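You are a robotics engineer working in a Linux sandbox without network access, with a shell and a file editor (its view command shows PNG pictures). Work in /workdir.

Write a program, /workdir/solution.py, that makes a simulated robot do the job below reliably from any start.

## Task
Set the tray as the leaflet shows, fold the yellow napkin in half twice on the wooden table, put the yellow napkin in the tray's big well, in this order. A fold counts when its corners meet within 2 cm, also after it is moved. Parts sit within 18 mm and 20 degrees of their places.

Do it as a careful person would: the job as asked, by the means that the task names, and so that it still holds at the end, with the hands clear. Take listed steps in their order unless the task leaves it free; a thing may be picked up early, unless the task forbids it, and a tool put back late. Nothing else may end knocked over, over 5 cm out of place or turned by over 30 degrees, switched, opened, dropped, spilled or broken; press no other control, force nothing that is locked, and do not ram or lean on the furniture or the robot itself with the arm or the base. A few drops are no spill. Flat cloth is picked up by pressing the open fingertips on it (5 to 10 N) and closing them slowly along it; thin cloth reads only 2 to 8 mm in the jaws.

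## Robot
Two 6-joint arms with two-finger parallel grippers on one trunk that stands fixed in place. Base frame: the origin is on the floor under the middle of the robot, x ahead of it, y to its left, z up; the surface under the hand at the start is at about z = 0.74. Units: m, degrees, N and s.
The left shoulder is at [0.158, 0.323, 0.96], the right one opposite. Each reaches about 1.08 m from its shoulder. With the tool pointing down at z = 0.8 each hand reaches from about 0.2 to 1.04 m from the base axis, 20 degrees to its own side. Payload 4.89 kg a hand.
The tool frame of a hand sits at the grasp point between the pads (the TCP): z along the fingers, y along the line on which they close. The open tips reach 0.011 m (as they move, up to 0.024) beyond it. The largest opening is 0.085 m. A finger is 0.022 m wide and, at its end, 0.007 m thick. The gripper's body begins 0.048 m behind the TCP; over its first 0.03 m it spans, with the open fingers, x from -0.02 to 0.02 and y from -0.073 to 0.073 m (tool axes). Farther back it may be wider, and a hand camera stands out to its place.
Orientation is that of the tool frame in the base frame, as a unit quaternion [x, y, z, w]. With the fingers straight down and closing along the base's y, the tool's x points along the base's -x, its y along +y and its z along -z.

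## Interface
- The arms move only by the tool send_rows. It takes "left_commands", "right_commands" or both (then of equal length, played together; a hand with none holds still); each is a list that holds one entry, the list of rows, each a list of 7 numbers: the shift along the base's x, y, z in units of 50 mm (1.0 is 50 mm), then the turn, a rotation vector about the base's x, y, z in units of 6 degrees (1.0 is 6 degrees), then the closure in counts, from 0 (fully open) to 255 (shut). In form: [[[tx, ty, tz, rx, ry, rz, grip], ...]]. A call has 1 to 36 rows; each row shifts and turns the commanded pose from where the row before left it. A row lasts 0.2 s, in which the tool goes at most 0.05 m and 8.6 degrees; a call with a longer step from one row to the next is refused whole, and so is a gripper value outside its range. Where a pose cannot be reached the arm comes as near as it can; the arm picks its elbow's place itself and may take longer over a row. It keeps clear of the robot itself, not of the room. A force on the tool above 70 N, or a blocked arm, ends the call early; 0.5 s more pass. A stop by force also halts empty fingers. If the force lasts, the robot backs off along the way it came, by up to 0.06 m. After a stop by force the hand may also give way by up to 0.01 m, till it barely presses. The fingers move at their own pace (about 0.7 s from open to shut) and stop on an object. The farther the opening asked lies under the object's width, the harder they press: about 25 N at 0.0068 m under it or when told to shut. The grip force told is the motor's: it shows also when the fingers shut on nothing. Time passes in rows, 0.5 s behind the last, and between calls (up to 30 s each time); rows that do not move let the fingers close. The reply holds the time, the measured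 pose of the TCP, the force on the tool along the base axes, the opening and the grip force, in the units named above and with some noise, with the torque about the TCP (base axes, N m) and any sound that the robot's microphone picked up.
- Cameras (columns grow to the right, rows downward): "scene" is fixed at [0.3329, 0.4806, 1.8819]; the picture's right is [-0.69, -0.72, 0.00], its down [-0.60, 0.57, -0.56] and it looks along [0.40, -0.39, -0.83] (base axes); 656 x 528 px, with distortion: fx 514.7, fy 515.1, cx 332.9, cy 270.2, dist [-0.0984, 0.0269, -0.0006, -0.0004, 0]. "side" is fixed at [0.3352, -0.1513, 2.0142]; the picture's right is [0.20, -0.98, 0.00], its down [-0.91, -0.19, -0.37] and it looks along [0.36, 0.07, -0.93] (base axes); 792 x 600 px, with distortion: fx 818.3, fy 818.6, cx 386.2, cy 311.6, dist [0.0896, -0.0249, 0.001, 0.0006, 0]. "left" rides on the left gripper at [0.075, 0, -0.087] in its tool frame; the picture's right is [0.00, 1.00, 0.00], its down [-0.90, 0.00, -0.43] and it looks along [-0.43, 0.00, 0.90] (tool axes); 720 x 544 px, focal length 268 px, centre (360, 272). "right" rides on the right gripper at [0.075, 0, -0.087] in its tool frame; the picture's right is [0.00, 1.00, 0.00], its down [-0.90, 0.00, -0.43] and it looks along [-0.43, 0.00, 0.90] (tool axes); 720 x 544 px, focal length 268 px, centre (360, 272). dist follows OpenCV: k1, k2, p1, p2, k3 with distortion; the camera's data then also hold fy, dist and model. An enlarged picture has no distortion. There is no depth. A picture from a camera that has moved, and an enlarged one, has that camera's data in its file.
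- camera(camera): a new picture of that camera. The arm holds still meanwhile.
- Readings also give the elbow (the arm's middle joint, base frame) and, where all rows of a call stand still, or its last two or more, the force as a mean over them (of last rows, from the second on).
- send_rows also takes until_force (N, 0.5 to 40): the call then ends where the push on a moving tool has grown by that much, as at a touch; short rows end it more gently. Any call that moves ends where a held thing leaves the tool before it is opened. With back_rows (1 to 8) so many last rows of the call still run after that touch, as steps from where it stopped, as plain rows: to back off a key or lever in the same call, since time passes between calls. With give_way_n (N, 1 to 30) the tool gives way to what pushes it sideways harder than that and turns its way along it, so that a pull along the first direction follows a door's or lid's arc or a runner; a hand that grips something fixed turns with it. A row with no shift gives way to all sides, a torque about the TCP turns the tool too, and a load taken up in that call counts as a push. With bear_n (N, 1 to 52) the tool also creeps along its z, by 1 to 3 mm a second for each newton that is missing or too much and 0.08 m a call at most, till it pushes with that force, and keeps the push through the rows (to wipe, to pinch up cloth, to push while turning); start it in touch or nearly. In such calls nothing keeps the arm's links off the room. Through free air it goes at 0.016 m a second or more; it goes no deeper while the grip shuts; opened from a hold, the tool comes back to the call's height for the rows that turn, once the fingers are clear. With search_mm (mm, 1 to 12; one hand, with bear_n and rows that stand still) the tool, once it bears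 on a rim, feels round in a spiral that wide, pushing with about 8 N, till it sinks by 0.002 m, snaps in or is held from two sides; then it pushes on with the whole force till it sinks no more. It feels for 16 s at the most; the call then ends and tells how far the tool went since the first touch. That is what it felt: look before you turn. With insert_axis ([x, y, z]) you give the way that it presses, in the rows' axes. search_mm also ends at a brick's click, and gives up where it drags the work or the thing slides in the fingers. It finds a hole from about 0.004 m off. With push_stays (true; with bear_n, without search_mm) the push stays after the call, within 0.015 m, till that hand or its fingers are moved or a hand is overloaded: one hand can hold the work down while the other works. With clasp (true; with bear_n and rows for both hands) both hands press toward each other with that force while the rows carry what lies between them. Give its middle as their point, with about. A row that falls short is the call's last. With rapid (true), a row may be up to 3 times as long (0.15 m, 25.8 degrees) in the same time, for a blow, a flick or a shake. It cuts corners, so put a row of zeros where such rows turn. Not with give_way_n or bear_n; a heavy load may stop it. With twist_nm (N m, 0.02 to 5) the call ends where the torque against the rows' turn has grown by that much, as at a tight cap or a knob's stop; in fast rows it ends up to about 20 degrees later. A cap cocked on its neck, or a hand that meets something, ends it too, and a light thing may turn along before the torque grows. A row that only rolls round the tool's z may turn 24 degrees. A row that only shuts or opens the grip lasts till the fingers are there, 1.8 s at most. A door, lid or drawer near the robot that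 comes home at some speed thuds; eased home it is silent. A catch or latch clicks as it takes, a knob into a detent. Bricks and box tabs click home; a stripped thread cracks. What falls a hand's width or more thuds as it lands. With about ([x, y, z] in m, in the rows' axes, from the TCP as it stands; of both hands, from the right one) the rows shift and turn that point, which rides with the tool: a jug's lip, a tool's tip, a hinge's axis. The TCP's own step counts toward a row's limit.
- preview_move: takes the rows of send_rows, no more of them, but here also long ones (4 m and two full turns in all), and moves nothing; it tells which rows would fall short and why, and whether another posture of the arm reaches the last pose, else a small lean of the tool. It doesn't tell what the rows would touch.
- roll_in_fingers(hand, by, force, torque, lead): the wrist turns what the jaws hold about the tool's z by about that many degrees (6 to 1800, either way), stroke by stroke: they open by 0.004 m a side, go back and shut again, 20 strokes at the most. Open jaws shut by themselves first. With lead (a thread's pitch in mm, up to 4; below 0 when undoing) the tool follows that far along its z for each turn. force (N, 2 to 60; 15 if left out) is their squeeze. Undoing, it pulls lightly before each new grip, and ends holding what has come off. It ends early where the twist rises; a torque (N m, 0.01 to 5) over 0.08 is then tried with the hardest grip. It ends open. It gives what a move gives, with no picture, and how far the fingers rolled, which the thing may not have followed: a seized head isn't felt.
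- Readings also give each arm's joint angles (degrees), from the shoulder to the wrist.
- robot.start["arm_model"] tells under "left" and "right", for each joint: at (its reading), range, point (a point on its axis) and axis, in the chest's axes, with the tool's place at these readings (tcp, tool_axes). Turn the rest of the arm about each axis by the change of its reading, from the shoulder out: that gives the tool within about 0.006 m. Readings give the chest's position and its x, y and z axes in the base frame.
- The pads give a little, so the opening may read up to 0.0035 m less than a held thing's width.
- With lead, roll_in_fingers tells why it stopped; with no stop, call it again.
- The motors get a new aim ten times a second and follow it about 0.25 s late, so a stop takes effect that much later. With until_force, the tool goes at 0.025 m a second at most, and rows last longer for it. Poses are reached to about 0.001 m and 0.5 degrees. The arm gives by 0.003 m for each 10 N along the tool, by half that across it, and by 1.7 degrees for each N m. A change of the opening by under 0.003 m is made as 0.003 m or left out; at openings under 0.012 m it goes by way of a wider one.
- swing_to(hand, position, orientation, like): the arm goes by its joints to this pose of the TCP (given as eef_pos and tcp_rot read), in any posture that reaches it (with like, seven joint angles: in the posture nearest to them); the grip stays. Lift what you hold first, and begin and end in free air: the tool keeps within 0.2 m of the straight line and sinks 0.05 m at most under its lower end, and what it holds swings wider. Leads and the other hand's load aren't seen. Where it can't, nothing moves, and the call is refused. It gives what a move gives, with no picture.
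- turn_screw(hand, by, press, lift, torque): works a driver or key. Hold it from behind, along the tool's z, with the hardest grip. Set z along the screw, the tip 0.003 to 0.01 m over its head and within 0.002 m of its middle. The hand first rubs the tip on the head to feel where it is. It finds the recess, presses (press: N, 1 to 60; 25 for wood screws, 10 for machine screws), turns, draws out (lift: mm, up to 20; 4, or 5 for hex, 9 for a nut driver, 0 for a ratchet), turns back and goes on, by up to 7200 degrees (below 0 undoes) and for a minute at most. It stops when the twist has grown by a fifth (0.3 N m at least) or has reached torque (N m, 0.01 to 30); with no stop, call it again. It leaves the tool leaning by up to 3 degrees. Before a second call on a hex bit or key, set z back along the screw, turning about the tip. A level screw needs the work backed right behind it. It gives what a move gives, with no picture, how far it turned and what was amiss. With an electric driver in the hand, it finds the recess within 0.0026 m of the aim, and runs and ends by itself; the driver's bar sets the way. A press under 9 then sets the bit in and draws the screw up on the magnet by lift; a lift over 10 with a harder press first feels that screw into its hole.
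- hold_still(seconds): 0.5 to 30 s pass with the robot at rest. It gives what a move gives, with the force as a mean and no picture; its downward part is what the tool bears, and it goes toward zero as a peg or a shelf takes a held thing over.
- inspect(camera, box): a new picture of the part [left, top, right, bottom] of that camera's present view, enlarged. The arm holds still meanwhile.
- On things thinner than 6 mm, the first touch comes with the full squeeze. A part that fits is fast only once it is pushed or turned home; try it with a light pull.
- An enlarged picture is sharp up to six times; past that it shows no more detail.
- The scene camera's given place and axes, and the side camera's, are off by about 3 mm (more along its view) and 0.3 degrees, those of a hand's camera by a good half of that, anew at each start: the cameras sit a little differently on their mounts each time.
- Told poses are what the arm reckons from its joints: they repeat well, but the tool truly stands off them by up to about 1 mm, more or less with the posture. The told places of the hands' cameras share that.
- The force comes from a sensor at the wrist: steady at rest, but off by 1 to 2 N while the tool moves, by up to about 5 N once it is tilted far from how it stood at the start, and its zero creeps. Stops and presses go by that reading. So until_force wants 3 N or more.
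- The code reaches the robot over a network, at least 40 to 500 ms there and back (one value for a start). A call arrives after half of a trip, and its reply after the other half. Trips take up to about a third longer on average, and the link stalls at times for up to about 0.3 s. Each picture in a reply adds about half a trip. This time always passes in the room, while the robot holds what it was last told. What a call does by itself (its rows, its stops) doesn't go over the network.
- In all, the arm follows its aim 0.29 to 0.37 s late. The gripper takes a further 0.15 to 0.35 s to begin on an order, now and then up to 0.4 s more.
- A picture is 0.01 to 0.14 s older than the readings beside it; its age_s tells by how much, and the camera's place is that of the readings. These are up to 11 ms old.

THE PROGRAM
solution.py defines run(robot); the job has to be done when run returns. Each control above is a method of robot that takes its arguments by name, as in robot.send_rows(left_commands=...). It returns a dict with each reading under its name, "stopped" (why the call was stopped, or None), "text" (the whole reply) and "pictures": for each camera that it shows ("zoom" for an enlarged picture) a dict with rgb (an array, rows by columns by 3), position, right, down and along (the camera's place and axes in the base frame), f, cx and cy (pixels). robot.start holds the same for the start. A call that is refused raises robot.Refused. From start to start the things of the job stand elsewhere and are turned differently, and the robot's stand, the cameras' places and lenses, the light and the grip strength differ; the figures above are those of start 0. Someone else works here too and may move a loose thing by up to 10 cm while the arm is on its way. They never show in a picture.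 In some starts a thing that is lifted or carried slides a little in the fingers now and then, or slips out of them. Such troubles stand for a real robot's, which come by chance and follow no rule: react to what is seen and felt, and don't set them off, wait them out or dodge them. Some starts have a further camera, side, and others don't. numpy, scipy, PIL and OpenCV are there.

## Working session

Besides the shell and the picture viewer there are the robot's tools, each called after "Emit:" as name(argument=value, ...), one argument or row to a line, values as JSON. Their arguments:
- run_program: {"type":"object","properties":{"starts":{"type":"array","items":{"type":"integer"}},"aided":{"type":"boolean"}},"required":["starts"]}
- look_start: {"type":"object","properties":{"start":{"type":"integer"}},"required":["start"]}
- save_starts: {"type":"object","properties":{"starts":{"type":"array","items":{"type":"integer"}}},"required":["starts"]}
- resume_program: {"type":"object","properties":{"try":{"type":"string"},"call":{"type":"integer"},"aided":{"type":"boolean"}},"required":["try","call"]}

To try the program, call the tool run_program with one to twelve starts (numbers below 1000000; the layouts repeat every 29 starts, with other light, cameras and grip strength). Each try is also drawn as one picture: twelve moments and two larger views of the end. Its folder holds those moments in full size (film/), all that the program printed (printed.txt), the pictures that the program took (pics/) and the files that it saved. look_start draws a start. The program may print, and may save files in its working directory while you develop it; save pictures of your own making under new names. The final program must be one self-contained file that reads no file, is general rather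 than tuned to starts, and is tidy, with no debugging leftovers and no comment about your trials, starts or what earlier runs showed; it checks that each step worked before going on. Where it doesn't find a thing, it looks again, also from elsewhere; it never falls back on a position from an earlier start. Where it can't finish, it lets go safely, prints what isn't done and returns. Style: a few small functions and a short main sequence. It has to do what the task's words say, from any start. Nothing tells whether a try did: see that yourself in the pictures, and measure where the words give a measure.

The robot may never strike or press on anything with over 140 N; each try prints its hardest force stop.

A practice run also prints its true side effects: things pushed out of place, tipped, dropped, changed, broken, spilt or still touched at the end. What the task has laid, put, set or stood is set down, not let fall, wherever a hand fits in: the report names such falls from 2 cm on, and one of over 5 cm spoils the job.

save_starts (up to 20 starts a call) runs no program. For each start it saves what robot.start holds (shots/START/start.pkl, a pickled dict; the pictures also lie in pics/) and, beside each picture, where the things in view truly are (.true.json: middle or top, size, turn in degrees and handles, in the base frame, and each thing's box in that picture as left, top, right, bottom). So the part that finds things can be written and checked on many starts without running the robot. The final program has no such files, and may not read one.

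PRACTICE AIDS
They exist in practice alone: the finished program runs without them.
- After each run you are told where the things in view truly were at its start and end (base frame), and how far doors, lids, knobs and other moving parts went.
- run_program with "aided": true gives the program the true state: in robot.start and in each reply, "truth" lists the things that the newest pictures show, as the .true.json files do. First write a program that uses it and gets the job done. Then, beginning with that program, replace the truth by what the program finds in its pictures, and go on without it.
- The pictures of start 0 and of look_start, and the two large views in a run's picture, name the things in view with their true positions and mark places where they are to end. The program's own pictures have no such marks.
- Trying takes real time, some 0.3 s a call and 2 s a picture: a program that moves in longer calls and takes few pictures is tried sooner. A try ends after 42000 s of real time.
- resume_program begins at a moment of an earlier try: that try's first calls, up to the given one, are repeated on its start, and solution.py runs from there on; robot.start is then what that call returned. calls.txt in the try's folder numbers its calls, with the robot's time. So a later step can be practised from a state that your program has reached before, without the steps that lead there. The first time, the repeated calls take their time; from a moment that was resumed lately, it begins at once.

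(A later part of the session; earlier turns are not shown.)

Emit:
run_program(
  starts=[3,8,9,11,13,15,16,17,18,19],
  aided=true,
)

```text
start 3: the program ran to its end; ended at 1 s after 1 calls; force stops 0; side effects: none; picture: runs/014_start3/film.png
truly, at the start (base frame, m): small saucer middle [0.73, -0.432, 0.745], turned 133.0 degrees; small pudding glass middle [0.66, -0.305, 0.774], turned -24.0 degrees; crumb pot middle [0.832, -0.166, 0.757], turned 35.0 degrees; spoon rest middle [0.767, -0.337, 0.746], turned 125.0 degrees; crumb pot lid middle [0.992, -0.219, 0.753], turned -2.0 degrees; red sundae spoon middle [0.909, -0.345, 0.746], turned 11.0 degrees; yellow napkin middle [0.563, -0.476, 0.755], its own corners [[0.618, -0.477, 0.741], [0.591, -0.556, 0.752], [0.496, -0.557, 0.741], [0.567, -0.34, 0.741]], 36% lying open; wooden table top [0.674, -0.595, 0.74], turned -135.0 degrees; tray's big well top [0.342, -0.723, 0.745], turned -135.0 degrees; serving tray middle [0.393, -0.774, 0.749], turned -135.0 degrees; tray leaflet middle [0.842, -0.678, 0.873], turned -135.0 degrees
truly, at the end (base frame, m): small saucer middle [0.73, -0.432, 0.745], turned 133.0 degrees; small pudding glass middle [0.66, -0.305, 0.774], turned -24.0 degrees; crumb pot middle [0.832, -0.166, 0.757], turned 35.0 degrees; spoon rest middle [0.767, -0.337, 0.746], turned 125.0 degrees; crumb pot lid middle [0.992, -0.219, 0.753], turned -2.0 degrees; red sundae spoon middle [0.909, -0.345, 0.746], turned 11.0 degrees; yellow napkin middle [0.563, -0.476, 0.755], its own corners [[0.618, -0.477, 0.741], [0.591, -0.556, 0.752], [0.496, -0.557, 0.741], [0.567, -0.34, 0.741]], 36% lying open; wooden table top [0.674, -0.595, 0.74], turned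 -135.0 degrees; tray's big well top [0.342, -0.723, 0.745], turned -135.0 degrees; serving tray middle [0.393, -0.774, 0.749], turned -135.0 degrees; tray leaflet middle [0.842, -0.678, 0.873], turned -135.0 degrees
CRASH s"][hand])
                ~~~~~~~~~~~~~~~~~^^^^^^^^^^^^^
  File "solution.py", line 760, in camera
    s.n += 1; r = s.r.camera(camera=camera); s.take(r); s.t = r['time_s']; p = dict(r['pictures'][camera])
                                                              ~^^^^^^^^^^
KeyError: 'time_s'

start 8: the program ran to its end; ended at 0 s after 1 calls; force stops 0; side effects: none; picture: runs/014_start8/film.png
truly, at the start (base frame, m): small saucer middle [0.957, 0.19, 0.745], turned -53.0 degrees; small pudding glass middle [0.812, 0.327, 0.774], turned -170.0 degrees; crumb pot middle [0.769, 0.209, 0.757], turned 16.0 degrees; spoon rest middle [0.851, 0.106, 0.746], turned 95.0 degrees; crumb pot lid middle [0.719, 0.316, 0.753], turned 75.0 degrees; red sundae spoon middle [0.928, 0.362, 0.746], turned -68.0 degrees; yellow napkin middle [0.845, -0.068, 0.754], its own corners [[0.87, -0.035, 0.741], [0.936, -0.072, 0.754], [0.901, -0.181, 0.742], [0.722, -0.003, 0.743]], 36% lying open; wooden table top [0.948, -0.045, 0.74], turned -90.0 degrees; tray's big well top [0.803, -0.37, 0.745], turned -90.0 degrees; serving tray middle [0.875, -0.37, 0.749], turned -90.0 degrees
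truly, at the end (base frame, m): small saucer middle [0.957, 0.19, 0.745], turned -53.0 degrees; small pudding glass middle [0.812, 0.327, 0.774], turned -170.0 degrees; crumb pot middle [0.769, 0.209, 0.757], turned 16.0 degrees; spoon rest middle [0.851, 0.106, 0.746], turned 95.0 degrees; crumb pot lid middle [0.719, 0.316, 0.753], turned 75.0 degrees; red sundae spoon middle [0.928, 0.362, 0.746], turned -68.0 degrees; yellow napkin middle [0.845, -0.068, 0.754], its own corners [[0.87, -0.035, 0.741], [0.936, -0.072, 0.754], [0.901, -0.181, 0.742], [0.722, -0.003, 0.743]], 36% lying open; wooden table top [0.948, -0.045, 0.74], turned -90.0 degrees; tray's big well top [0.803, -0.37, 0.745], turned -90.0 degrees; serving tray middle [0.875, -0.37, 0.749], turned -90.0 degrees
CRASH s"][hand])
                ~~~~~~~~~~~~~~~~~^^^^^^^^^^^^^
  File "solution.py", line 760, in camera
    s.n += 1; r = s.r.camera(camera=camera); s.take(r); s.t = r['time_s']; p = dict(r['pictures'][camera])
                                                              ~^^^^^^^^^^
KeyError: 'time_s'

start 9: the program ran to its end; ended at 0 s after 1 calls; force stops 0; side effects: none; picture: runs/014_start9/film.png
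truly, at the start (base frame, m): small saucer middle [0.923, 0.101, 0.745], turned 91.0 degrees; small pudding glass middle [0.66, 0.156, 0.774], turned -62.0 degrees; crumb pot middle [0.764, 0.287, 0.757], turned -110.0 degrees; spoon rest middle [0.815, 0.181, 0.746], turned -115.0 degrees; crumb pot lid middle [0.913, 0.234, 0.753], turned -170.0 degrees; red sundae spoon middle [1.028, 0.399, 0.746], turned 73.0 degrees; yellow napkin middle [0.777, -0.093, 0.756], its own corners [[0.81, -0.051, 0.741], [0.849, -0.118, 0.751], [0.801, -0.212, 0.741], [0.685, -0.005, 0.741]], 33% lying open; wooden table top [0.897, -0.045, 0.74], turned -90.0 degrees; tray's big well top [0.753, -0.37, 0.745], turned -90.0 degrees; serving tray middle [0.825, -0.37, 0.749], turned -90.0 degrees
truly, at the end (base frame, m): small saucer middle [0.923, 0.101, 0.745], turned 91.0 degrees; small pudding glass middle [0.66, 0.156, 0.774], turned -62.0 degrees; crumb pot middle [0.764, 0.287, 0.757], turned -110.0 degrees; spoon rest middle [0.815, 0.181, 0.746], turned -115.0 degrees; crumb pot lid middle [0.913, 0.234, 0.753], turned -170.0 degrees; red sundae spoon middle [1.028, 0.399, 0.746], turned 73.0 degrees; yellow napkin middle [0.777, -0.093, 0.756], its own corners [[0.81, -0.051, 0.741], [0.849, -0.118, 0.751], [0.801, -0.212, 0.741], [0.685, -0.005, 0.741]], 33% lying open; wooden table top [0.897, -0.045, 0.74], turned -90.0 degrees; tray's big well top [0.753, -0.37, 0.745], turned -90.0 degrees; serving tray middle [0.825, -0.37, 0.749], turned -90.0 degrees
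CRASH s"][hand])
                ~~~~~~~~~~~~~~~~~^^^^^^^^^^^^^
  File "solution.py", line 760, in camera
    s.n += 1; r = s.r.camera(camera=camera); s.take(r); s.t = r['time_s']; p = dict(r['pictures'][camera])
                                                              ~^^^^^^^^^^
KeyError: 'time_s'

start 11: the program ran to its end; ended at 1 s after 1 calls; force stops 0; side effects: none; picture: runs/014_start11/film.png
truly, at the start (base frame, m): small saucer middle [0.855, 0.151, 0.745], turned 163.0 degrees; small pudding glass middle [0.66, 0.266, 0.774], turned -67.0 degrees; crumb pot middle [0.889, 0.403, 0.757], turned 5.0 degrees; spoon rest middle [1.082, 0.323, 0.746], turned -3.0 degrees; crumb pot lid middle [0.772, 0.3, 0.753], turned 92.0 degrees; red sundae spoon middle [0.687, 0.386, 0.746], turned -160.0 degrees; yellow napkin middle [0.772, 0.051, 0.754], its own corners [[0.803, 0.065, 0.741], [0.85, 0.01, 0.745], [0.754, -0.043, 0.74], [0.691, 0.164, 0.741]], 34% lying open; wooden table top [0.898, 0.005, 0.74], turned -90.0 degrees; tray's big well top [0.753, -0.32, 0.745], turned -90.0 degrees; serving tray middle [0.825, -0.32, 0.749], turned -90.0 degrees
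truly, at the end (base frame, m): small saucer middle [0.855, 0.151, 0.745], turned 163.0 degrees; small pudding glass middle [0.66, 0.266, 0.774], turned -67.0 degrees; crumb pot middle [0.889, 0.403, 0.757], turned 5.0 degrees; spoon rest middle [1.082, 0.323, 0.746], turned -3.0 degrees; crumb pot lid middle [0.772, 0.3, 0.753], turned 92.0 degrees; red sundae spoon middle [0.687, 0.386, 0.746], turned -160.0 degrees; yellow napkin middle [0.772, 0.051, 0.754], its own corners [[0.803, 0.065, 0.741], [0.85, 0.01, 0.745], [0.754, -0.043, 0.74], [0.691, 0.164, 0.741]], 34% lying open; wooden table top [0.898, 0.005, 0.74], turned -90.0 degrees; tray's big well top [0.753, -0.32, 0.745], turned -90.0 degrees; serving tray middle [0.825, -0.32, 0.749], turned -90.0 degrees
CRASH s"][hand])
                ~~~~~~~~~~~~~~~~~^^^^^^^^^^^^^
  File "solution.py", line 760, in camera
    s.n += 1; r = s.r.camera(camera=camera); s.take(r); s.t = r['time_s']; p = dict(r['pictures'][camera])
                                                              ~^^^^^^^^^^
KeyError: 'time_s'

start 13: the program ran to its end; ended at 0 s after 1 calls; force stops 0; side effects: none; picture: runs/014_start13/film.png
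truly, at the start (base frame, m): small saucer middle [0.893, 0.141, 0.745], turned -80.0 degrees; small pudding glass middle [0.676, 0.157, 0.774], turned -18.0 degrees; crumb pot middle [0.674, 0.368, 0.757], turned -100.0 degrees; spoon rest middle [0.928, -0.113, 0.746], turned -101.0 degrees; crumb pot lid middle [0.867, 0.335, 0.753], turned -42.0 degrees; red sundae spoon middle [0.783, 0.154, 0.746], turned -107.0 degrees; yellow napkin middle [0.764, -0.091, 0.755], its own corners [[0.795, -0.072, 0.741], [0.845, -0.135, 0.747], [0.773, -0.17, 0.741], [0.668, 0.009, 0.741]], 34% lying open; wooden table top [0.898, -0.095, 0.74], turned -90.0 degrees; tray's big well top [0.753, -0.42, 0.745], turned -90.0 degrees; serving tray middle [0.825, -0.42, 0.749], turned -90.0 degrees
truly, at the end (base frame, m): small saucer middle [0.893, 0.141, 0.745], turned -80.0 degrees; small pudding glass middle [0.676, 0.157, 0.774], turned -18.0 degrees; crumb pot middle [0.674, 0.368, 0.757], turned -100.0 degrees; spoon rest middle [0.928, -0.113, 0.746], turned -101.0 degrees; crumb pot lid middle [0.867, 0.335, 0.753], turned -42.0 degrees; red sundae spoon middle [0.783, 0.154, 0.746], turned -107.0 degrees; yellow napkin middle [0.764, -0.091, 0.755], its own corners [[0.795, -0.072, 0.741], [0.845, -0.135, 0.747], [0.773, -0.17, 0.741], [0.668, 0.009, 0.741]], 34% lying open; wooden table top [0.898, -0.095, 0.74], turned -90.0 degrees; tray's big well top [0.753, -0.42, 0.745], turned -90.0 degrees; serving tray middle [0.825, -0.42, 0.749], turned -90.0 degrees
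CRASH s"][hand])
                ~~~~~~~~~~~~~~~~~^^^^^^^^^^^^^
  File "solution.py", line 760, in camera
    s.n += 1; r = s.r.camera(camera=camera); s.take(r); s.t = r['time_s']; p = dict(r['pictures'][camera])
                                                              ~^^^^^^^^^^
KeyError: 'time_s'

start 15: the program ran to its end; ended at 0 s after 1 calls; force stops 0; side effects: none; picture: runs/014_start15/film.png
truly, at the start (base frame, m): small saucer middle [1.032, 0.319, 0.745], turned -178.0 degrees; small pudding glass middle [0.921, 0.15, 0.774], turned -76.0 degrees; crumb pot middle [0.713, 0.365, 0.757], turned 63.0 degrees; spoon rest middle [0.814, 0.17, 0.746], turned -58.0 degrees; crumb pot lid middle [0.733, 0.241, 0.753], turned -80.0 degrees; red sundae spoon middle [0.921, 0.355, 0.746], turned -72.0 degrees; yellow napkin middle [0.806, -0.071, 0.754], its own corners [[0.842, -0.03, 0.741], [0.886, -0.108, 0.741], [0.812, -0.158, 0.741], [0.704, 0.016, 0.743]], 37% lying open; wooden table top [0.947, -0.045, 0.74], turned -90.0 degrees; tray's big well top [0.803, -0.37, 0.745], turned -90.0 degrees; serving tray middle [0.875, -0.37, 0.749], turned -90.0 degrees
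truly, at the end (base frame, m): small saucer middle [1.032, 0.319, 0.745], turned -178.0 degrees; small pudding glass middle [0.921, 0.15, 0.774], turned -76.0 degrees; crumb pot middle [0.713, 0.365, 0.757], turned 63.0 degrees; spoon rest middle [0.814, 0.17, 0.746], turned -58.0 degrees; crumb pot lid middle [0.733, 0.241, 0.753], turned -80.0 degrees; red sundae spoon middle [0.921, 0.355, 0.746], turned -72.0 degrees; yellow napkin middle [0.806, -0.071, 0.754], its own corners [[0.842, -0.03, 0.741], [0.886, -0.108, 0.741], [0.812, -0.158, 0.741], [0.704, 0.016, 0.743]], 37% lying open; wooden table top [0.947, -0.045, 0.74], turned -90.0 degrees; tray's big well top [0.803, -0.37, 0.745], turned -90.0 degrees; serving tray middle [0.875, -0.37, 0.749], turned -90.0 degrees
CRASH s"][hand])
                ~~~~~~~~~~~~~~~~~^^^^^^^^^^^^^
  File "solution.py", line 760, in camera
    s.n += 1; r = s.r.camera(camera=camera); s.take(r); s.t = r['time_s']; p = dict(r['pictures'][camera])
                                                              ~^^^^^^^^^^
KeyError: 'time_s'

start 16: the program ran to its end; ended at 0 s after 1 calls; force stops 0; side effects: none; picture: runs/014_start16/film.png
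truly, at the start (base frame, m): small saucer middle [0.932, -0.002, 0.745], turned -115.0 degrees; small pudding glass middle [0.711, 0.145, 0.774], turned 123.0 degrees; crumb pot middle [0.71, 0.339, 0.757], turned 111.0 degrees; spoon rest middle [0.749, 0.238, 0.746], turned -95.0 degrees; crumb pot lid middle [0.827, 0.103, 0.753], turned -100.0 degrees; red sundae spoon middle [0.996, 0.339, 0.746], turned 3.0 degrees; yellow napkin middle [0.754, -0.061, 0.755], its own corners [[0.782, -0.036, 0.741], [0.846, -0.092, 0.761], [0.741, -0.16, 0.742], [0.677, 0.041, 0.746]], 36% lying open; wooden table top [0.898, -0.095, 0.74], turned -90.0 degrees; tray's big well top [0.753, -0.42, 0.745], turned -90.0 degrees; serving tray middle [0.825, -0.42, 0.749], turned -90.0 degrees
truly, at the end (base frame, m): small saucer middle [0.932, -0.002, 0.745], turned -115.0 degrees; small pudding glass middle [0.711, 0.145, 0.774], turned 123.0 degrees; crumb pot middle [0.71, 0.339, 0.757], turned 111.0 degrees; spoon rest middle [0.749, 0.238, 0.746], turned -95.0 degrees; crumb pot lid middle [0.827, 0.103, 0.753], turned -100.0 degrees; red sundae spoon middle [0.996, 0.339, 0.746], turned 3.0 degrees; yellow napkin middle [0.754, -0.061, 0.755], its own corners [[0.782, -0.036, 0.741], [0.846, -0.092, 0.761], [0.741, -0.16, 0.742], [0.677, 0.041, 0.746]], 36% lying open; wooden table top [0.898, -0.095, 0.74], turned -90.0 degrees; tray's big well top [0.753, -0.42, 0.745], turned -90.0 degrees; serving tray middle [0.825, -0.42, 0.749], turned -90.0 degrees
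CRASH s"][hand])
                ~~~~~~~~~~~~~~~~~^^^^^^^^^^^^^
  File "solution.py", line 760, in camera
    s.n += 1; r = s.r.camera(camera=camera); s.take(r); s.t = r['time_s']; p = dict(r['pictures'][camera])
                                                              ~^^^^^^^^^^
KeyError: 'time_s'

start 17: the program ran to its end; ended at 0 s after 1 calls; force stops 0; side effects: none; picture: runs/014_start17/film.png
truly, at the start (base frame, m): small saucer middle [0.853, 0.058, 0.745], turned 145.0 degrees; small pudding glass middle [0.73, 0.196, 0.774], turned -103.0 degrees; crumb pot middle [0.649, 0.221, 0.757], turned -90.0 degrees; spoon rest middle [0.881, 0.138, 0.746], turned 4.0 degrees; crumb pot lid middle [0.75, 0.34, 0.753], turned 113.0 degrees; red sundae spoon middle [0.876, 0.291, 0.746], turned 126.0 degrees; yellow napkin middle [0.843, -0.049, 0.757], its own corners [[0.886, -0.023, 0.741], [0.887, -0.109, 0.741], [0.832, -0.15, 0.742], [0.797, 0.073, 0.741]], 31% lying open; wooden table top [0.898, -0.095, 0.74], turned -90.0 degrees; tray's big well top [0.753, -0.42, 0.745], turned -90.0 degrees; serving tray middle [0.825, -0.42, 0.749], turned -90.0 degrees
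truly, at the end (base frame, m): small saucer middle [0.853, 0.058, 0.745], turned 145.0 degrees; small pudding glass middle [0.73, 0.196, 0.774], turned -103.0 degrees; crumb pot middle [0.649, 0.221, 0.757], turned -90.0 degrees; spoon rest middle [0.881, 0.138, 0.746], turned 4.0 degrees; crumb pot lid middle [0.75, 0.34, 0.753], turned 113.0 degrees; red sundae spoon middle [0.876, 0.291, 0.746], turned 126.0 degrees; yellow napkin middle [0.843, -0.049, 0.757], its own corners [[0.886, -0.023, 0.741], [0.887, -0.109, 0.741], [0.832, -0.15, 0.742], [0.797, 0.073, 0.741]], 31% lying open; wooden table top [0.898, -0.095, 0.74], turned -90.0 degrees; tray's big well top [0.753, -0.42, 0.745], turned -90.0 degrees; serving tray middle [0.825, -0.42, 0.749], turned -90.0 degrees
CRASH s"][hand])
                ~~~~~~~~~~~~~~~~~^^^^^^^^^^^^^
  File "solution.py", line 760, in camera
    s.n += 1; r = s.r.camera(camera=camera); s.take(r); s.t = r['time_s']; p = dict(r['pictures'][camera])
                                                              ~^^^^^^^^^^
KeyError: 'time_s'

start 18: the program ran to its end; ended at 1 s after 1 calls; force stops 0; side effects: none; picture: runs/014_start18/film.png
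truly, at the start (base frame, m): small saucer middle [0.725, -0.439, 0.745], turned 110.0 degrees; small pudding glass middle [0.668, -0.271, 0.774], turned -52.0 degrees; crumb pot middle [0.945, -0.251, 0.757], turned 146.0 degrees; spoon rest middle [0.861, -0.292, 0.746], turned -54.0 degrees; crumb pot lid middle [0.794, -0.34, 0.753], turned -59.0 degrees; red sundae spoon middle [1.009, -0.395, 0.746], turned -149.0 degrees; yellow napkin middle [0.54, -0.515, 0.758], its own corners [[0.575, -0.52, 0.741], [0.569, -0.601, 0.768], [0.479, -0.566, 0.741], [0.556, -0.389, 0.744]], 30% lying open; wooden table top [0.674, -0.595, 0.74], turned -135.0 degrees; tray's big well top [0.342, -0.723, 0.745], turned -135.0 degrees; serving tray middle [0.393, -0.774, 0.749], turned -135.0 degrees; tray leaflet middle [0.865, -0.676, 0.873], turned -136.0 degrees
truly, at the end (base frame, m): small saucer middle [0.725, -0.439, 0.745], turned 110.0 degrees; small pudding glass middle [0.668, -0.271, 0.774], turned -52.0 degrees; crumb pot middle [0.945, -0.251, 0.757], turned 146.0 degrees; spoon rest middle [0.861, -0.292, 0.746], turned -54.0 degrees; crumb pot lid middle [0.794, -0.34, 0.753], turned -59.0 degrees; red sundae spoon middle [1.009, -0.395, 0.746], turned -149.0 degrees; yellow napkin middle [0.54, -0.515, 0.758], its own corners [[0.575, -0.52, 0.741], [0.569, -0.601, 0.768], [0.479, -0.566, 0.741], [0.556, -0.389, 0.744]], 30% lying open; wooden table top [0.674, -0.595, 0.74], turned -135.0 degrees; tray's big well top [0.342, -0.723, 0.745], turned -135.0 degrees; serving tray middle [0.393, -0.774, 0.749], turned -135.0 degrees; tray leaflet middle [0.865, -0.676, 0.873], turned -136.0 degrees
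CRASH s"][hand])
                ~~~~~~~~~~~~~~~~~^^^^^^^^^^^^^
  File "solution.py", line 760, in camera
    s.n += 1; r = s.r.camera(camera=camera); s.take(r); s.t = r['time_s']; p = dict(r['pictures'][camera])
                                                              ~^^^^^^^^^^
KeyError: 'time_s'

start 19: the program ran to its end; ended at 0 s after 1 calls; force stops 0; side effects: none; picture: runs/014_start19/film.png
truly, at the start (base frame, m): small saucer middle [0.833, -0.423, 0.745], turned -78.0 degrees; small pudding glass middle [0.745, -0.223, 0.774], turned -69.0 degrees; crumb pot middle [0.878, -0.179, 0.757], turned -51.0 degrees; spoon rest middle [0.709, -0.409, 0.746], turned -170.0 degrees; crumb pot lid middle [0.997, -0.235, 0.753], turned -55.0 degrees; red sundae spoon middle [0.974, -0.36, 0.746], turned -25.0 degrees; yellow napkin middle [0.619, -0.518, 0.756], its own corners [[0.656, -0.516, 0.741], [0.645, -0.603, 0.741], [0.557, -0.549, 0.741], [0.635, -0.385, 0.743]], 32% lying open; wooden table top [0.674, -0.595, 0.74], turned -135.0 degrees; tray's big well top [0.342, -0.723, 0.745], turned -135.0 degrees; serving tray middle [0.393, -0.774, 0.749], turned -135.0 degrees; tray leaflet middle [0.837, -0.663, 0.873], turned -136.0 degrees
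truly, at the end (base frame, m): small saucer middle [0.833, -0.423, 0.745], turned -78.0 degrees; small pudding glass middle [0.745, -0.223, 0.774], turned -69.0 degrees; crumb pot middle [0.878, -0.179, 0.757], turned -51.0 degrees; spoon rest middle [0.709, -0.409, 0.746], turned -170.0 degrees; crumb pot lid middle [0.997, -0.235, 0.753], turned -55.0 degrees; red sundae spoon middle [0.974, -0.36, 0.746], turned -25.0 degrees; yellow napkin middle [0.619, -0.518, 0.756], its own corners [[0.656, -0.516, 0.741], [0.645, -0.603, 0.741], [0.557, -0.549, 0.741], [0.635, -0.385, 0.743]], 32% lying open; wooden table top [0.674, -0.595, 0.74], turned -135.0 degrees; tray's big well top [0.342, -0.723, 0.745], turned -135.0 degrees; serving tray middle [0.393, -0.774, 0.749], turned -135.0 degrees; tray leaflet middle [0.837, -0.663, 0.873], turned -136.0 degrees
CRASH s"][hand])
                ~~~~~~~~~~~~~~~~~^^^^^^^^^^^^^
  File "solution.py", line 760, in camera
    s.n += 1; r = s.r.camera(camera=camera); s.take(r); s.t = r['time_s']; p = dict(r['pictures'][camera])
                                                              ~^^^^^^^^^^
KeyError: 'time_s'
```

```bash
cd /workdir && ls && ls dev src && cat src/1_arms.py && cat dev/wrap.py dev/m1.py
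```

```text
data.py
dev
geo.py
last.py
lay.py
mont.py
pics
runs
shots
solution.py
src
start0
tr.py
tv.py
dev:
cl.py
core.py
e1.py
e10.py
e11.py
e2.py
e3.py
e4.py
e5.py
e6.py
e7.py
e8.py
e9.py
lib0.py
m1.py
vis.py
wrap.py

src:
1_arms.py
2_sight.py
3_room.py
4_tray.py
"""Sets the dessert tray as its leaflet shows, folds the napkin twice and lays it in the big well."""
from dataclasses import dataclass
from itertools import product

import cv2
import numpy as np
from scipy.ndimage import map_coordinates
from scipy.spatial.transform import Rotation

HANDS = ("left", "right")
TABLE_Z = 0.74
FLOOR_Z = 0.745
OPEN = 0.085


class Trouble(Exception):
    """A step that cannot be finished."""


# ---------------------------------------------------------------- geometry
# A place is [x, y, yaw]. A hand's pose is [x, y, z, yaw, lean x, lean y]: it looks toward yaw,
# closes across it, and its fingers point away from straight down by the lean vector (degrees).

def unit(angle):
    return np.stack([np.cos(np.radians(angle)), np.sin(np.radians(angle))], -1)


def bearing(vector):
    return float(np.degrees(np.arctan2(vector[1], vector[0])))


def wrap(angle, period=360.0):
    return (angle + period / 2) % period - period / 2


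def norm(vector):
    return np.linalg.norm(vector, axis=-1)


def ramp(value, low, high):
    return np.clip((value - low) / (high - low), 0.0, 1.0)


def lifted(xy, z):
    return np.concatenate([xy, np.broadcast_to(z, np.shape(xy)[:-1])[..., None]], -1)


def grid(middle, half, step):
    steps = np.arange(-round(half / step), round(half / step) + 1) * step
    return np.stack(np.meshgrid(steps, steps), -1).reshape(-1, 2) + middle[:2]


def from_frame(place, points):
    """Points given as (ahead, left) of a place, in the base frame."""
    return place[:2] + np.asarray(points) @ unit(place[2] + np.array([0, 90]))


def to_frame(place, points):
    return (np.asarray(points)[..., :2] - place[:2]) @ unit(place[2] + np.array([0, 90])).T


def rotation(pose):
    lean = Rotation.from_rotvec([pose[5], -pose[4], 0.0], degrees=True)
    return lean * Rotation.from_euler("z", pose[3], degrees=True) * Rotation.from_quat([0, 1, 0, 0])


def shifted(pose, dz=0.0, dxy=(0.0, 0.0)):
    return pose + np.array([*dxy, dz, 0.0, 0.0, 0.0])


def tip_length(width):
    """How far the fingertips reach beyond the TCP at this opening."""
    return np.sqrt(0.057 ** 2 - (width / 2 - 0.0055) ** 2) - 0.0325


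def tip_pose(xy, z, yaw, lean, width):
    """The pose that has the fingertips round xy with their lowest corner at height z."""
    pose = np.array([*xy, z, yaw, *lean], float)
    x, y, along = rotation(pose).as_matrix().T
    pose[:2] -= (tip_length(width) - 0.005) * along[:2]
    pose[2] += -tip_length(width) * along[2] + 0.011 * abs(x[2]) + (width / 2 + 0.007) * abs(y[2])
    return pose


def hand_balls(pose, width):
    """Balls (centres, radii) that cover the fingers, the gripper, its camera and the wrist."""
    tip = tip_length(width)
    balls = [(0, 0, -0.085, 0.04), (0, 0, -0.13, 0.045), (0, 0, -0.18, 0.05), (0, 0, -0.24, 0.06), (0.08, 0, -0.095, 0.03)]
    for side in (1, -1):
        balls += [(0, side * (width / 2 + 0.002), tip - 0.008, 0.011), (0, side * (width / 2 + 0.008), tip - 0.035, 0.015),
                  (0, side * (width / 4 + 0.032), -0.04, 0.018), (0, side * 0.053, -0.065, 0.02)]
    balls = np.array(balls)
    return pose[:3] + rotation(pose).apply(balls[:, :3]), balls[:, 3]


# ---------------------------------------------------------------- arms

class Arms:
    """Moves the two arms and keeps their newest readings."""

    def __init__(self, robot):
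        self.robot, self.reply = robot, robot.start
        chest = np.array(robot.start["chest position"])
        self.base = {"left": chest + [0.06, 0.42, 0], "right": chest + [0.06, -0.42, 0]}
        self.opening = {hand: self.width(hand) for hand in HANDS}

    def width(self, hand):
        return self.reply[hand + "_gripper_width"]

    def outward(self, hand, xy):
        return bearing(xy[:2] - self.base[hand][:2])

    def pose(self, hand):
        place, turn = self.reply[hand + "_eef_pos"], Rotation.from_quat(self.reply[hand + "_tcp_rot"])
        along = turn.apply([0, 0, 1])
        lean = along[:2] / max(norm(along[:2]), 1e-9) * np.degrees(np.arccos(np.clip(-along[2], -1, 1)))
        spin = Rotation.from_rotvec([-lean[1], lean[0], 0.0], degrees=True) * turn
        return np.array([*place, bearing(spin.apply([-1, 0, 0])), *lean])

    def _posture(self, hand, pose):
        """The arm's bearing, and its stretch from the shoulder to the first wrist joint."""
        along = rotation(pose).apply([0, 0, 1])
        wrist = pose[:3] - 0.242 * along - self.base[hand]
        aside = np.degrees(np.arcsin(min(1.0, 0.134 / norm(wrist[:2]))))
        pan = bearing(wrist) + (aside if hand == "left" else -aside)
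        link = np.array([-along[2], along[:2] @ unit(pan)])
        return pan, norm([wrist[:2] @ unit(pan), wrist[2]] - 0.1 * link / norm(link))

    def reaches(self, hand, pose):
        pan, stretch = self._posture(hand, pose)
        return 0.25 < stretch < 0.806 and abs(wrap(pose[3] - pan)) < 160

    def within_reach(self, hand, pose):
        """The pose, drawn toward the shoulder as far as the arm needs it."""
        for _ in range(4):
            excess = self._posture(hand, pose)[1] - 0.809
            if excess <= 0:
                break
            pose = shifted(pose, 0, -excess * unit(self.outward(hand, pose)))
        return pose

    def _unwound(self, hand, pose):
        pan = self._posture(hand, pose)[0]
        return np.array([*pose[:3], pan + wrap(pose[3] - pan), *pose[4:]])

    def send(self, rows, **options):
        """Plays rows of (shift, turn, opening) for each hand; returns why they were stopped, or None."""
        for first in range(0, len(next(iter(rows.values()))), 36):
            commands = {hand + "_commands": [[[*map(float, shift / 0.05), *map(float, turn / 6),
                                               float(np.clip(255 * (1 - width / OPEN), 0, 255))]
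                                              for shift, turn, width in steps[first:first + 36]]] for hand, steps in rows.items()}
            self.reply = self.robot.send_rows(**commands, **options)
            if self.reply["stopped"]:
                break
        return self.reply["stopped"]

    def move(self, ways, speed=0.2, opening=None, **options):
        """Takes each hand through its list of poses, the hands in step; returns why it was stopped, or None."""
        if opening is not None:
            self.opening.update({hand: opening for hand in ways})
        ways = {hand: np.array([self._unwound(hand, pose) for pose in [self.pose(hand), *(self.within_reach(hand, p) for p in way)]])
                for hand, way in ways.items()}
        legs = np.abs([np.diff(way, axis=0) for way in ways.values()])
        need = np.maximum(norm(legs[..., :3]) / (0.2 * speed), (legs[..., 3] + norm(legs[..., 4:])) / 8).max(0)
        marks = np.concatenate([[0], np.cumsum(np.maximum(np.ceil(need), 1))])
        rows = {}
        for hand, way in ways.items():
            poses = np.array([np.interp(np.arange(marks[-1] + 1), marks, column) for column in way.T]).T
            poses = [poses[0], *(self.within_reach(hand, pose) for pose in poses[1:])]
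            rows[hand] = [(b[:3] - a[:3], (rotation(b) * rotation(a).inv()).as_rotvec(degrees=True), self.opening[hand])
                          for a, b in zip(poses, poses[1:])]
        stopped = self.send(rows, **options)
        if not stopped and any(norm(self.pose(hand)[:3] - way[-1, :3]) > 0.012 for hand, way in ways.items()):
            return "the arm fell short"
        return stopped

    def go(self, ways, speed=0.2, opening=None):
        """A move through free air, which has to arrive."""
        stopped = self.move(ways, speed, opening)
        if stopped:
            raise Trouble(stopped)

    def jaws(self, hands, width, shift=(0.0, 0.0), steps=1, **options):
        """Brings the fingers to this opening while the hands shift by so much."""
        self.opening.update({hand: width for hand in hands})
        return self.send({hand: [(np.array([*shift, 0.0]) / steps, np.zeros(3), w)
                                 for w in np.linspace(self.width(hand), width, steps + 1)[1:]] for hand in hands}, **options)

    def view(self, hand):
        return View(self.robot.camera(camera=hand)["pictures"][hand])

    def view_pose(self, hand, xy, height, yaw=None):
        """A pose whose camera, this high over the table, has xy in the clear part of its picture."""
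        yaw = self.outward(hand, xy) if yaw is None else yaw
        for pitch in range(0, 35, 5):
            pose = np.array([0, 0, 0, yaw, *(pitch * unit(yaw))], float)
            camera = [*(xy - height * np.tan(np.radians(pitch + 5)) * unit(yaw)), TABLE_Z + height]
            pose[:3] = camera - rotation(pose).apply([0.075, 0, -0.087])
            if self.reaches(hand, pose):
                break
        return pose


import pickle, time, traceback, sys
NAMES = dict(saucer='small saucer', glass='small pudding glass', pot='crumb pot', rest='spoon rest', lid='crumb pot lid', spoon='red sundae spoon')
class Spy:
    def __init__(s, robot):
        s.r, s.start, s.Refused, s.log, s.T, s.n, s.t = robot, robot.start, robot.Refused, [], {}, 0, 0
        s.f = open('trace.txt', 'w'); s.take(robot.start)
    def take(s, r):
        for t in r.get('truth', []): s.T[t['name']] = t
    def say(s, *a): print(f'[{s.n} {s.t}]', *a, file=s.f, flush=True)
    def send_rows(s, **k):
        s.n += 1; r = s.r.send_rows(**k); s.t = r['time_s']
        if r['stopped'] and 'as much as was asked' not in r['stopped']: s.say('STOP', r['stopped'])
        for l in r['text'].split('\n'):
            if 'out of reach' in l or 'sound' in l or 'heard' in l: s.say(l)
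        return r
    def camera(s, camera):
        s.n += 1; r = s.r.camera(camera=camera); s.take(r); s.t = r['time_s']; p = dict(r['pictures'][camera])
        p['rgb'] = cv2.imencode('.jpg', p['rgb'], [cv2.IMWRITE_JPEG_QUALITY, 97, cv2.IMWRITE_JPEG_SAMPLING_FACTOR, cv2.IMWRITE_JPEG_SAMPLING_FACTOR_444])[1]
        f = sys._getframe(1); tags = []
        while f and len(tags) < 5: tags.append(f.f_code.co_name); f = f.f_back
        s.log.append(dict(n=s.n, cam=camera, pic=p, truth=r.get('truth'), tag='<'.join(tags[1:])))
        return r
    def __getattr__(s, k): s.n += 1; return getattr(s.r, k)
def terr(name, place):
    t = SPY.T.get(NAMES[name])
    if t is None or place is None: return 'none'
    c = np.array(t['centre'][:2]) - (.028 * unit(t['yaw']) if name == 'spoon' else 0); per = PARTS[name].shape.period
    return f"err {norm(c - place[:2]) * 1000:.1f}" + (f"/{wrap(t['yaw'] - place[2], per):.0f}" if per else '') + f" foot {t['foot_top_z'][0]} tilt {t['tilt']}"
def traced(f, fmt):
    def g(*a, **k):
        r = f(*a, **k); SPY.say(f.__name__, fmt(r, *a)); return r
    return g
sighted = traced(sighted, lambda r, room, view, name, place, foot: f"{name} {terr(name, r)} shift {0 if r is None else norm(r[:2] - place[:2]) * 1000:.1f} score {PARTS[name].shape.refine([view], place if r is None else r, foot)[1]:.2f} foot {foot:.3f}")
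pick = traced(pick, lambda r, room, grip: f"{grip} {r} width {room.arms.width(grip.hand)}")
carry = traced(carry, lambda r, room, grip, aim, foot: f"{grip.name} to {aim.round(3)} {foot} true {SPY.T.get(NAMES[grip.name], {}).get('centre')}")
direct_plan0 = direct_plan
relay_plan = traced(relay_plan, lambda r, room, name: f"{r}")
Room.survey = traced(Room.survey, lambda r, room: f"tray {room.tray.round(3)} table {to_frame(room.tray, room.table).round(3)} {room.table[2] - room.tray[2]:.1f} leaflet {to_frame(room.tray, room.leaflet).round(3)} " + ' '.join(n + ' ' + terr(n, p).split(' foot')[0] for n, p in room.places.items()))
draw_nearer = traced(draw_nearer, lambda r, room, name: f'{name} {room.places[name].round(3)}')
Room.seek = traced(Room.seek, lambda r, room, name, *a: name)
job = run
def run(robot):
    global SPY
    SPY = Spy(robot); t0 = time.time()
    try: job(SPY)
    except Exception: SPY.say(traceback.format_exc()); print('CRASH', traceback.format_exc()[-300:])
    finally: SPY.say('real', round(time.time() - t0)); pickle.dump(SPY.log, open('log.pkl', 'wb'))


def run(robot):
    room = Room(robot)
    try:
        room.survey()
        for name in SETTING:
            set_part(room, name)
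        view = room.look(from_frame(room.tray, [0.05, 0]), 0.3, "right", room.tray[2])
        room.look(room.heap.mean(0), 0.33, "right")
    except Trouble as trouble:
        print("Not done:", trouble)
```

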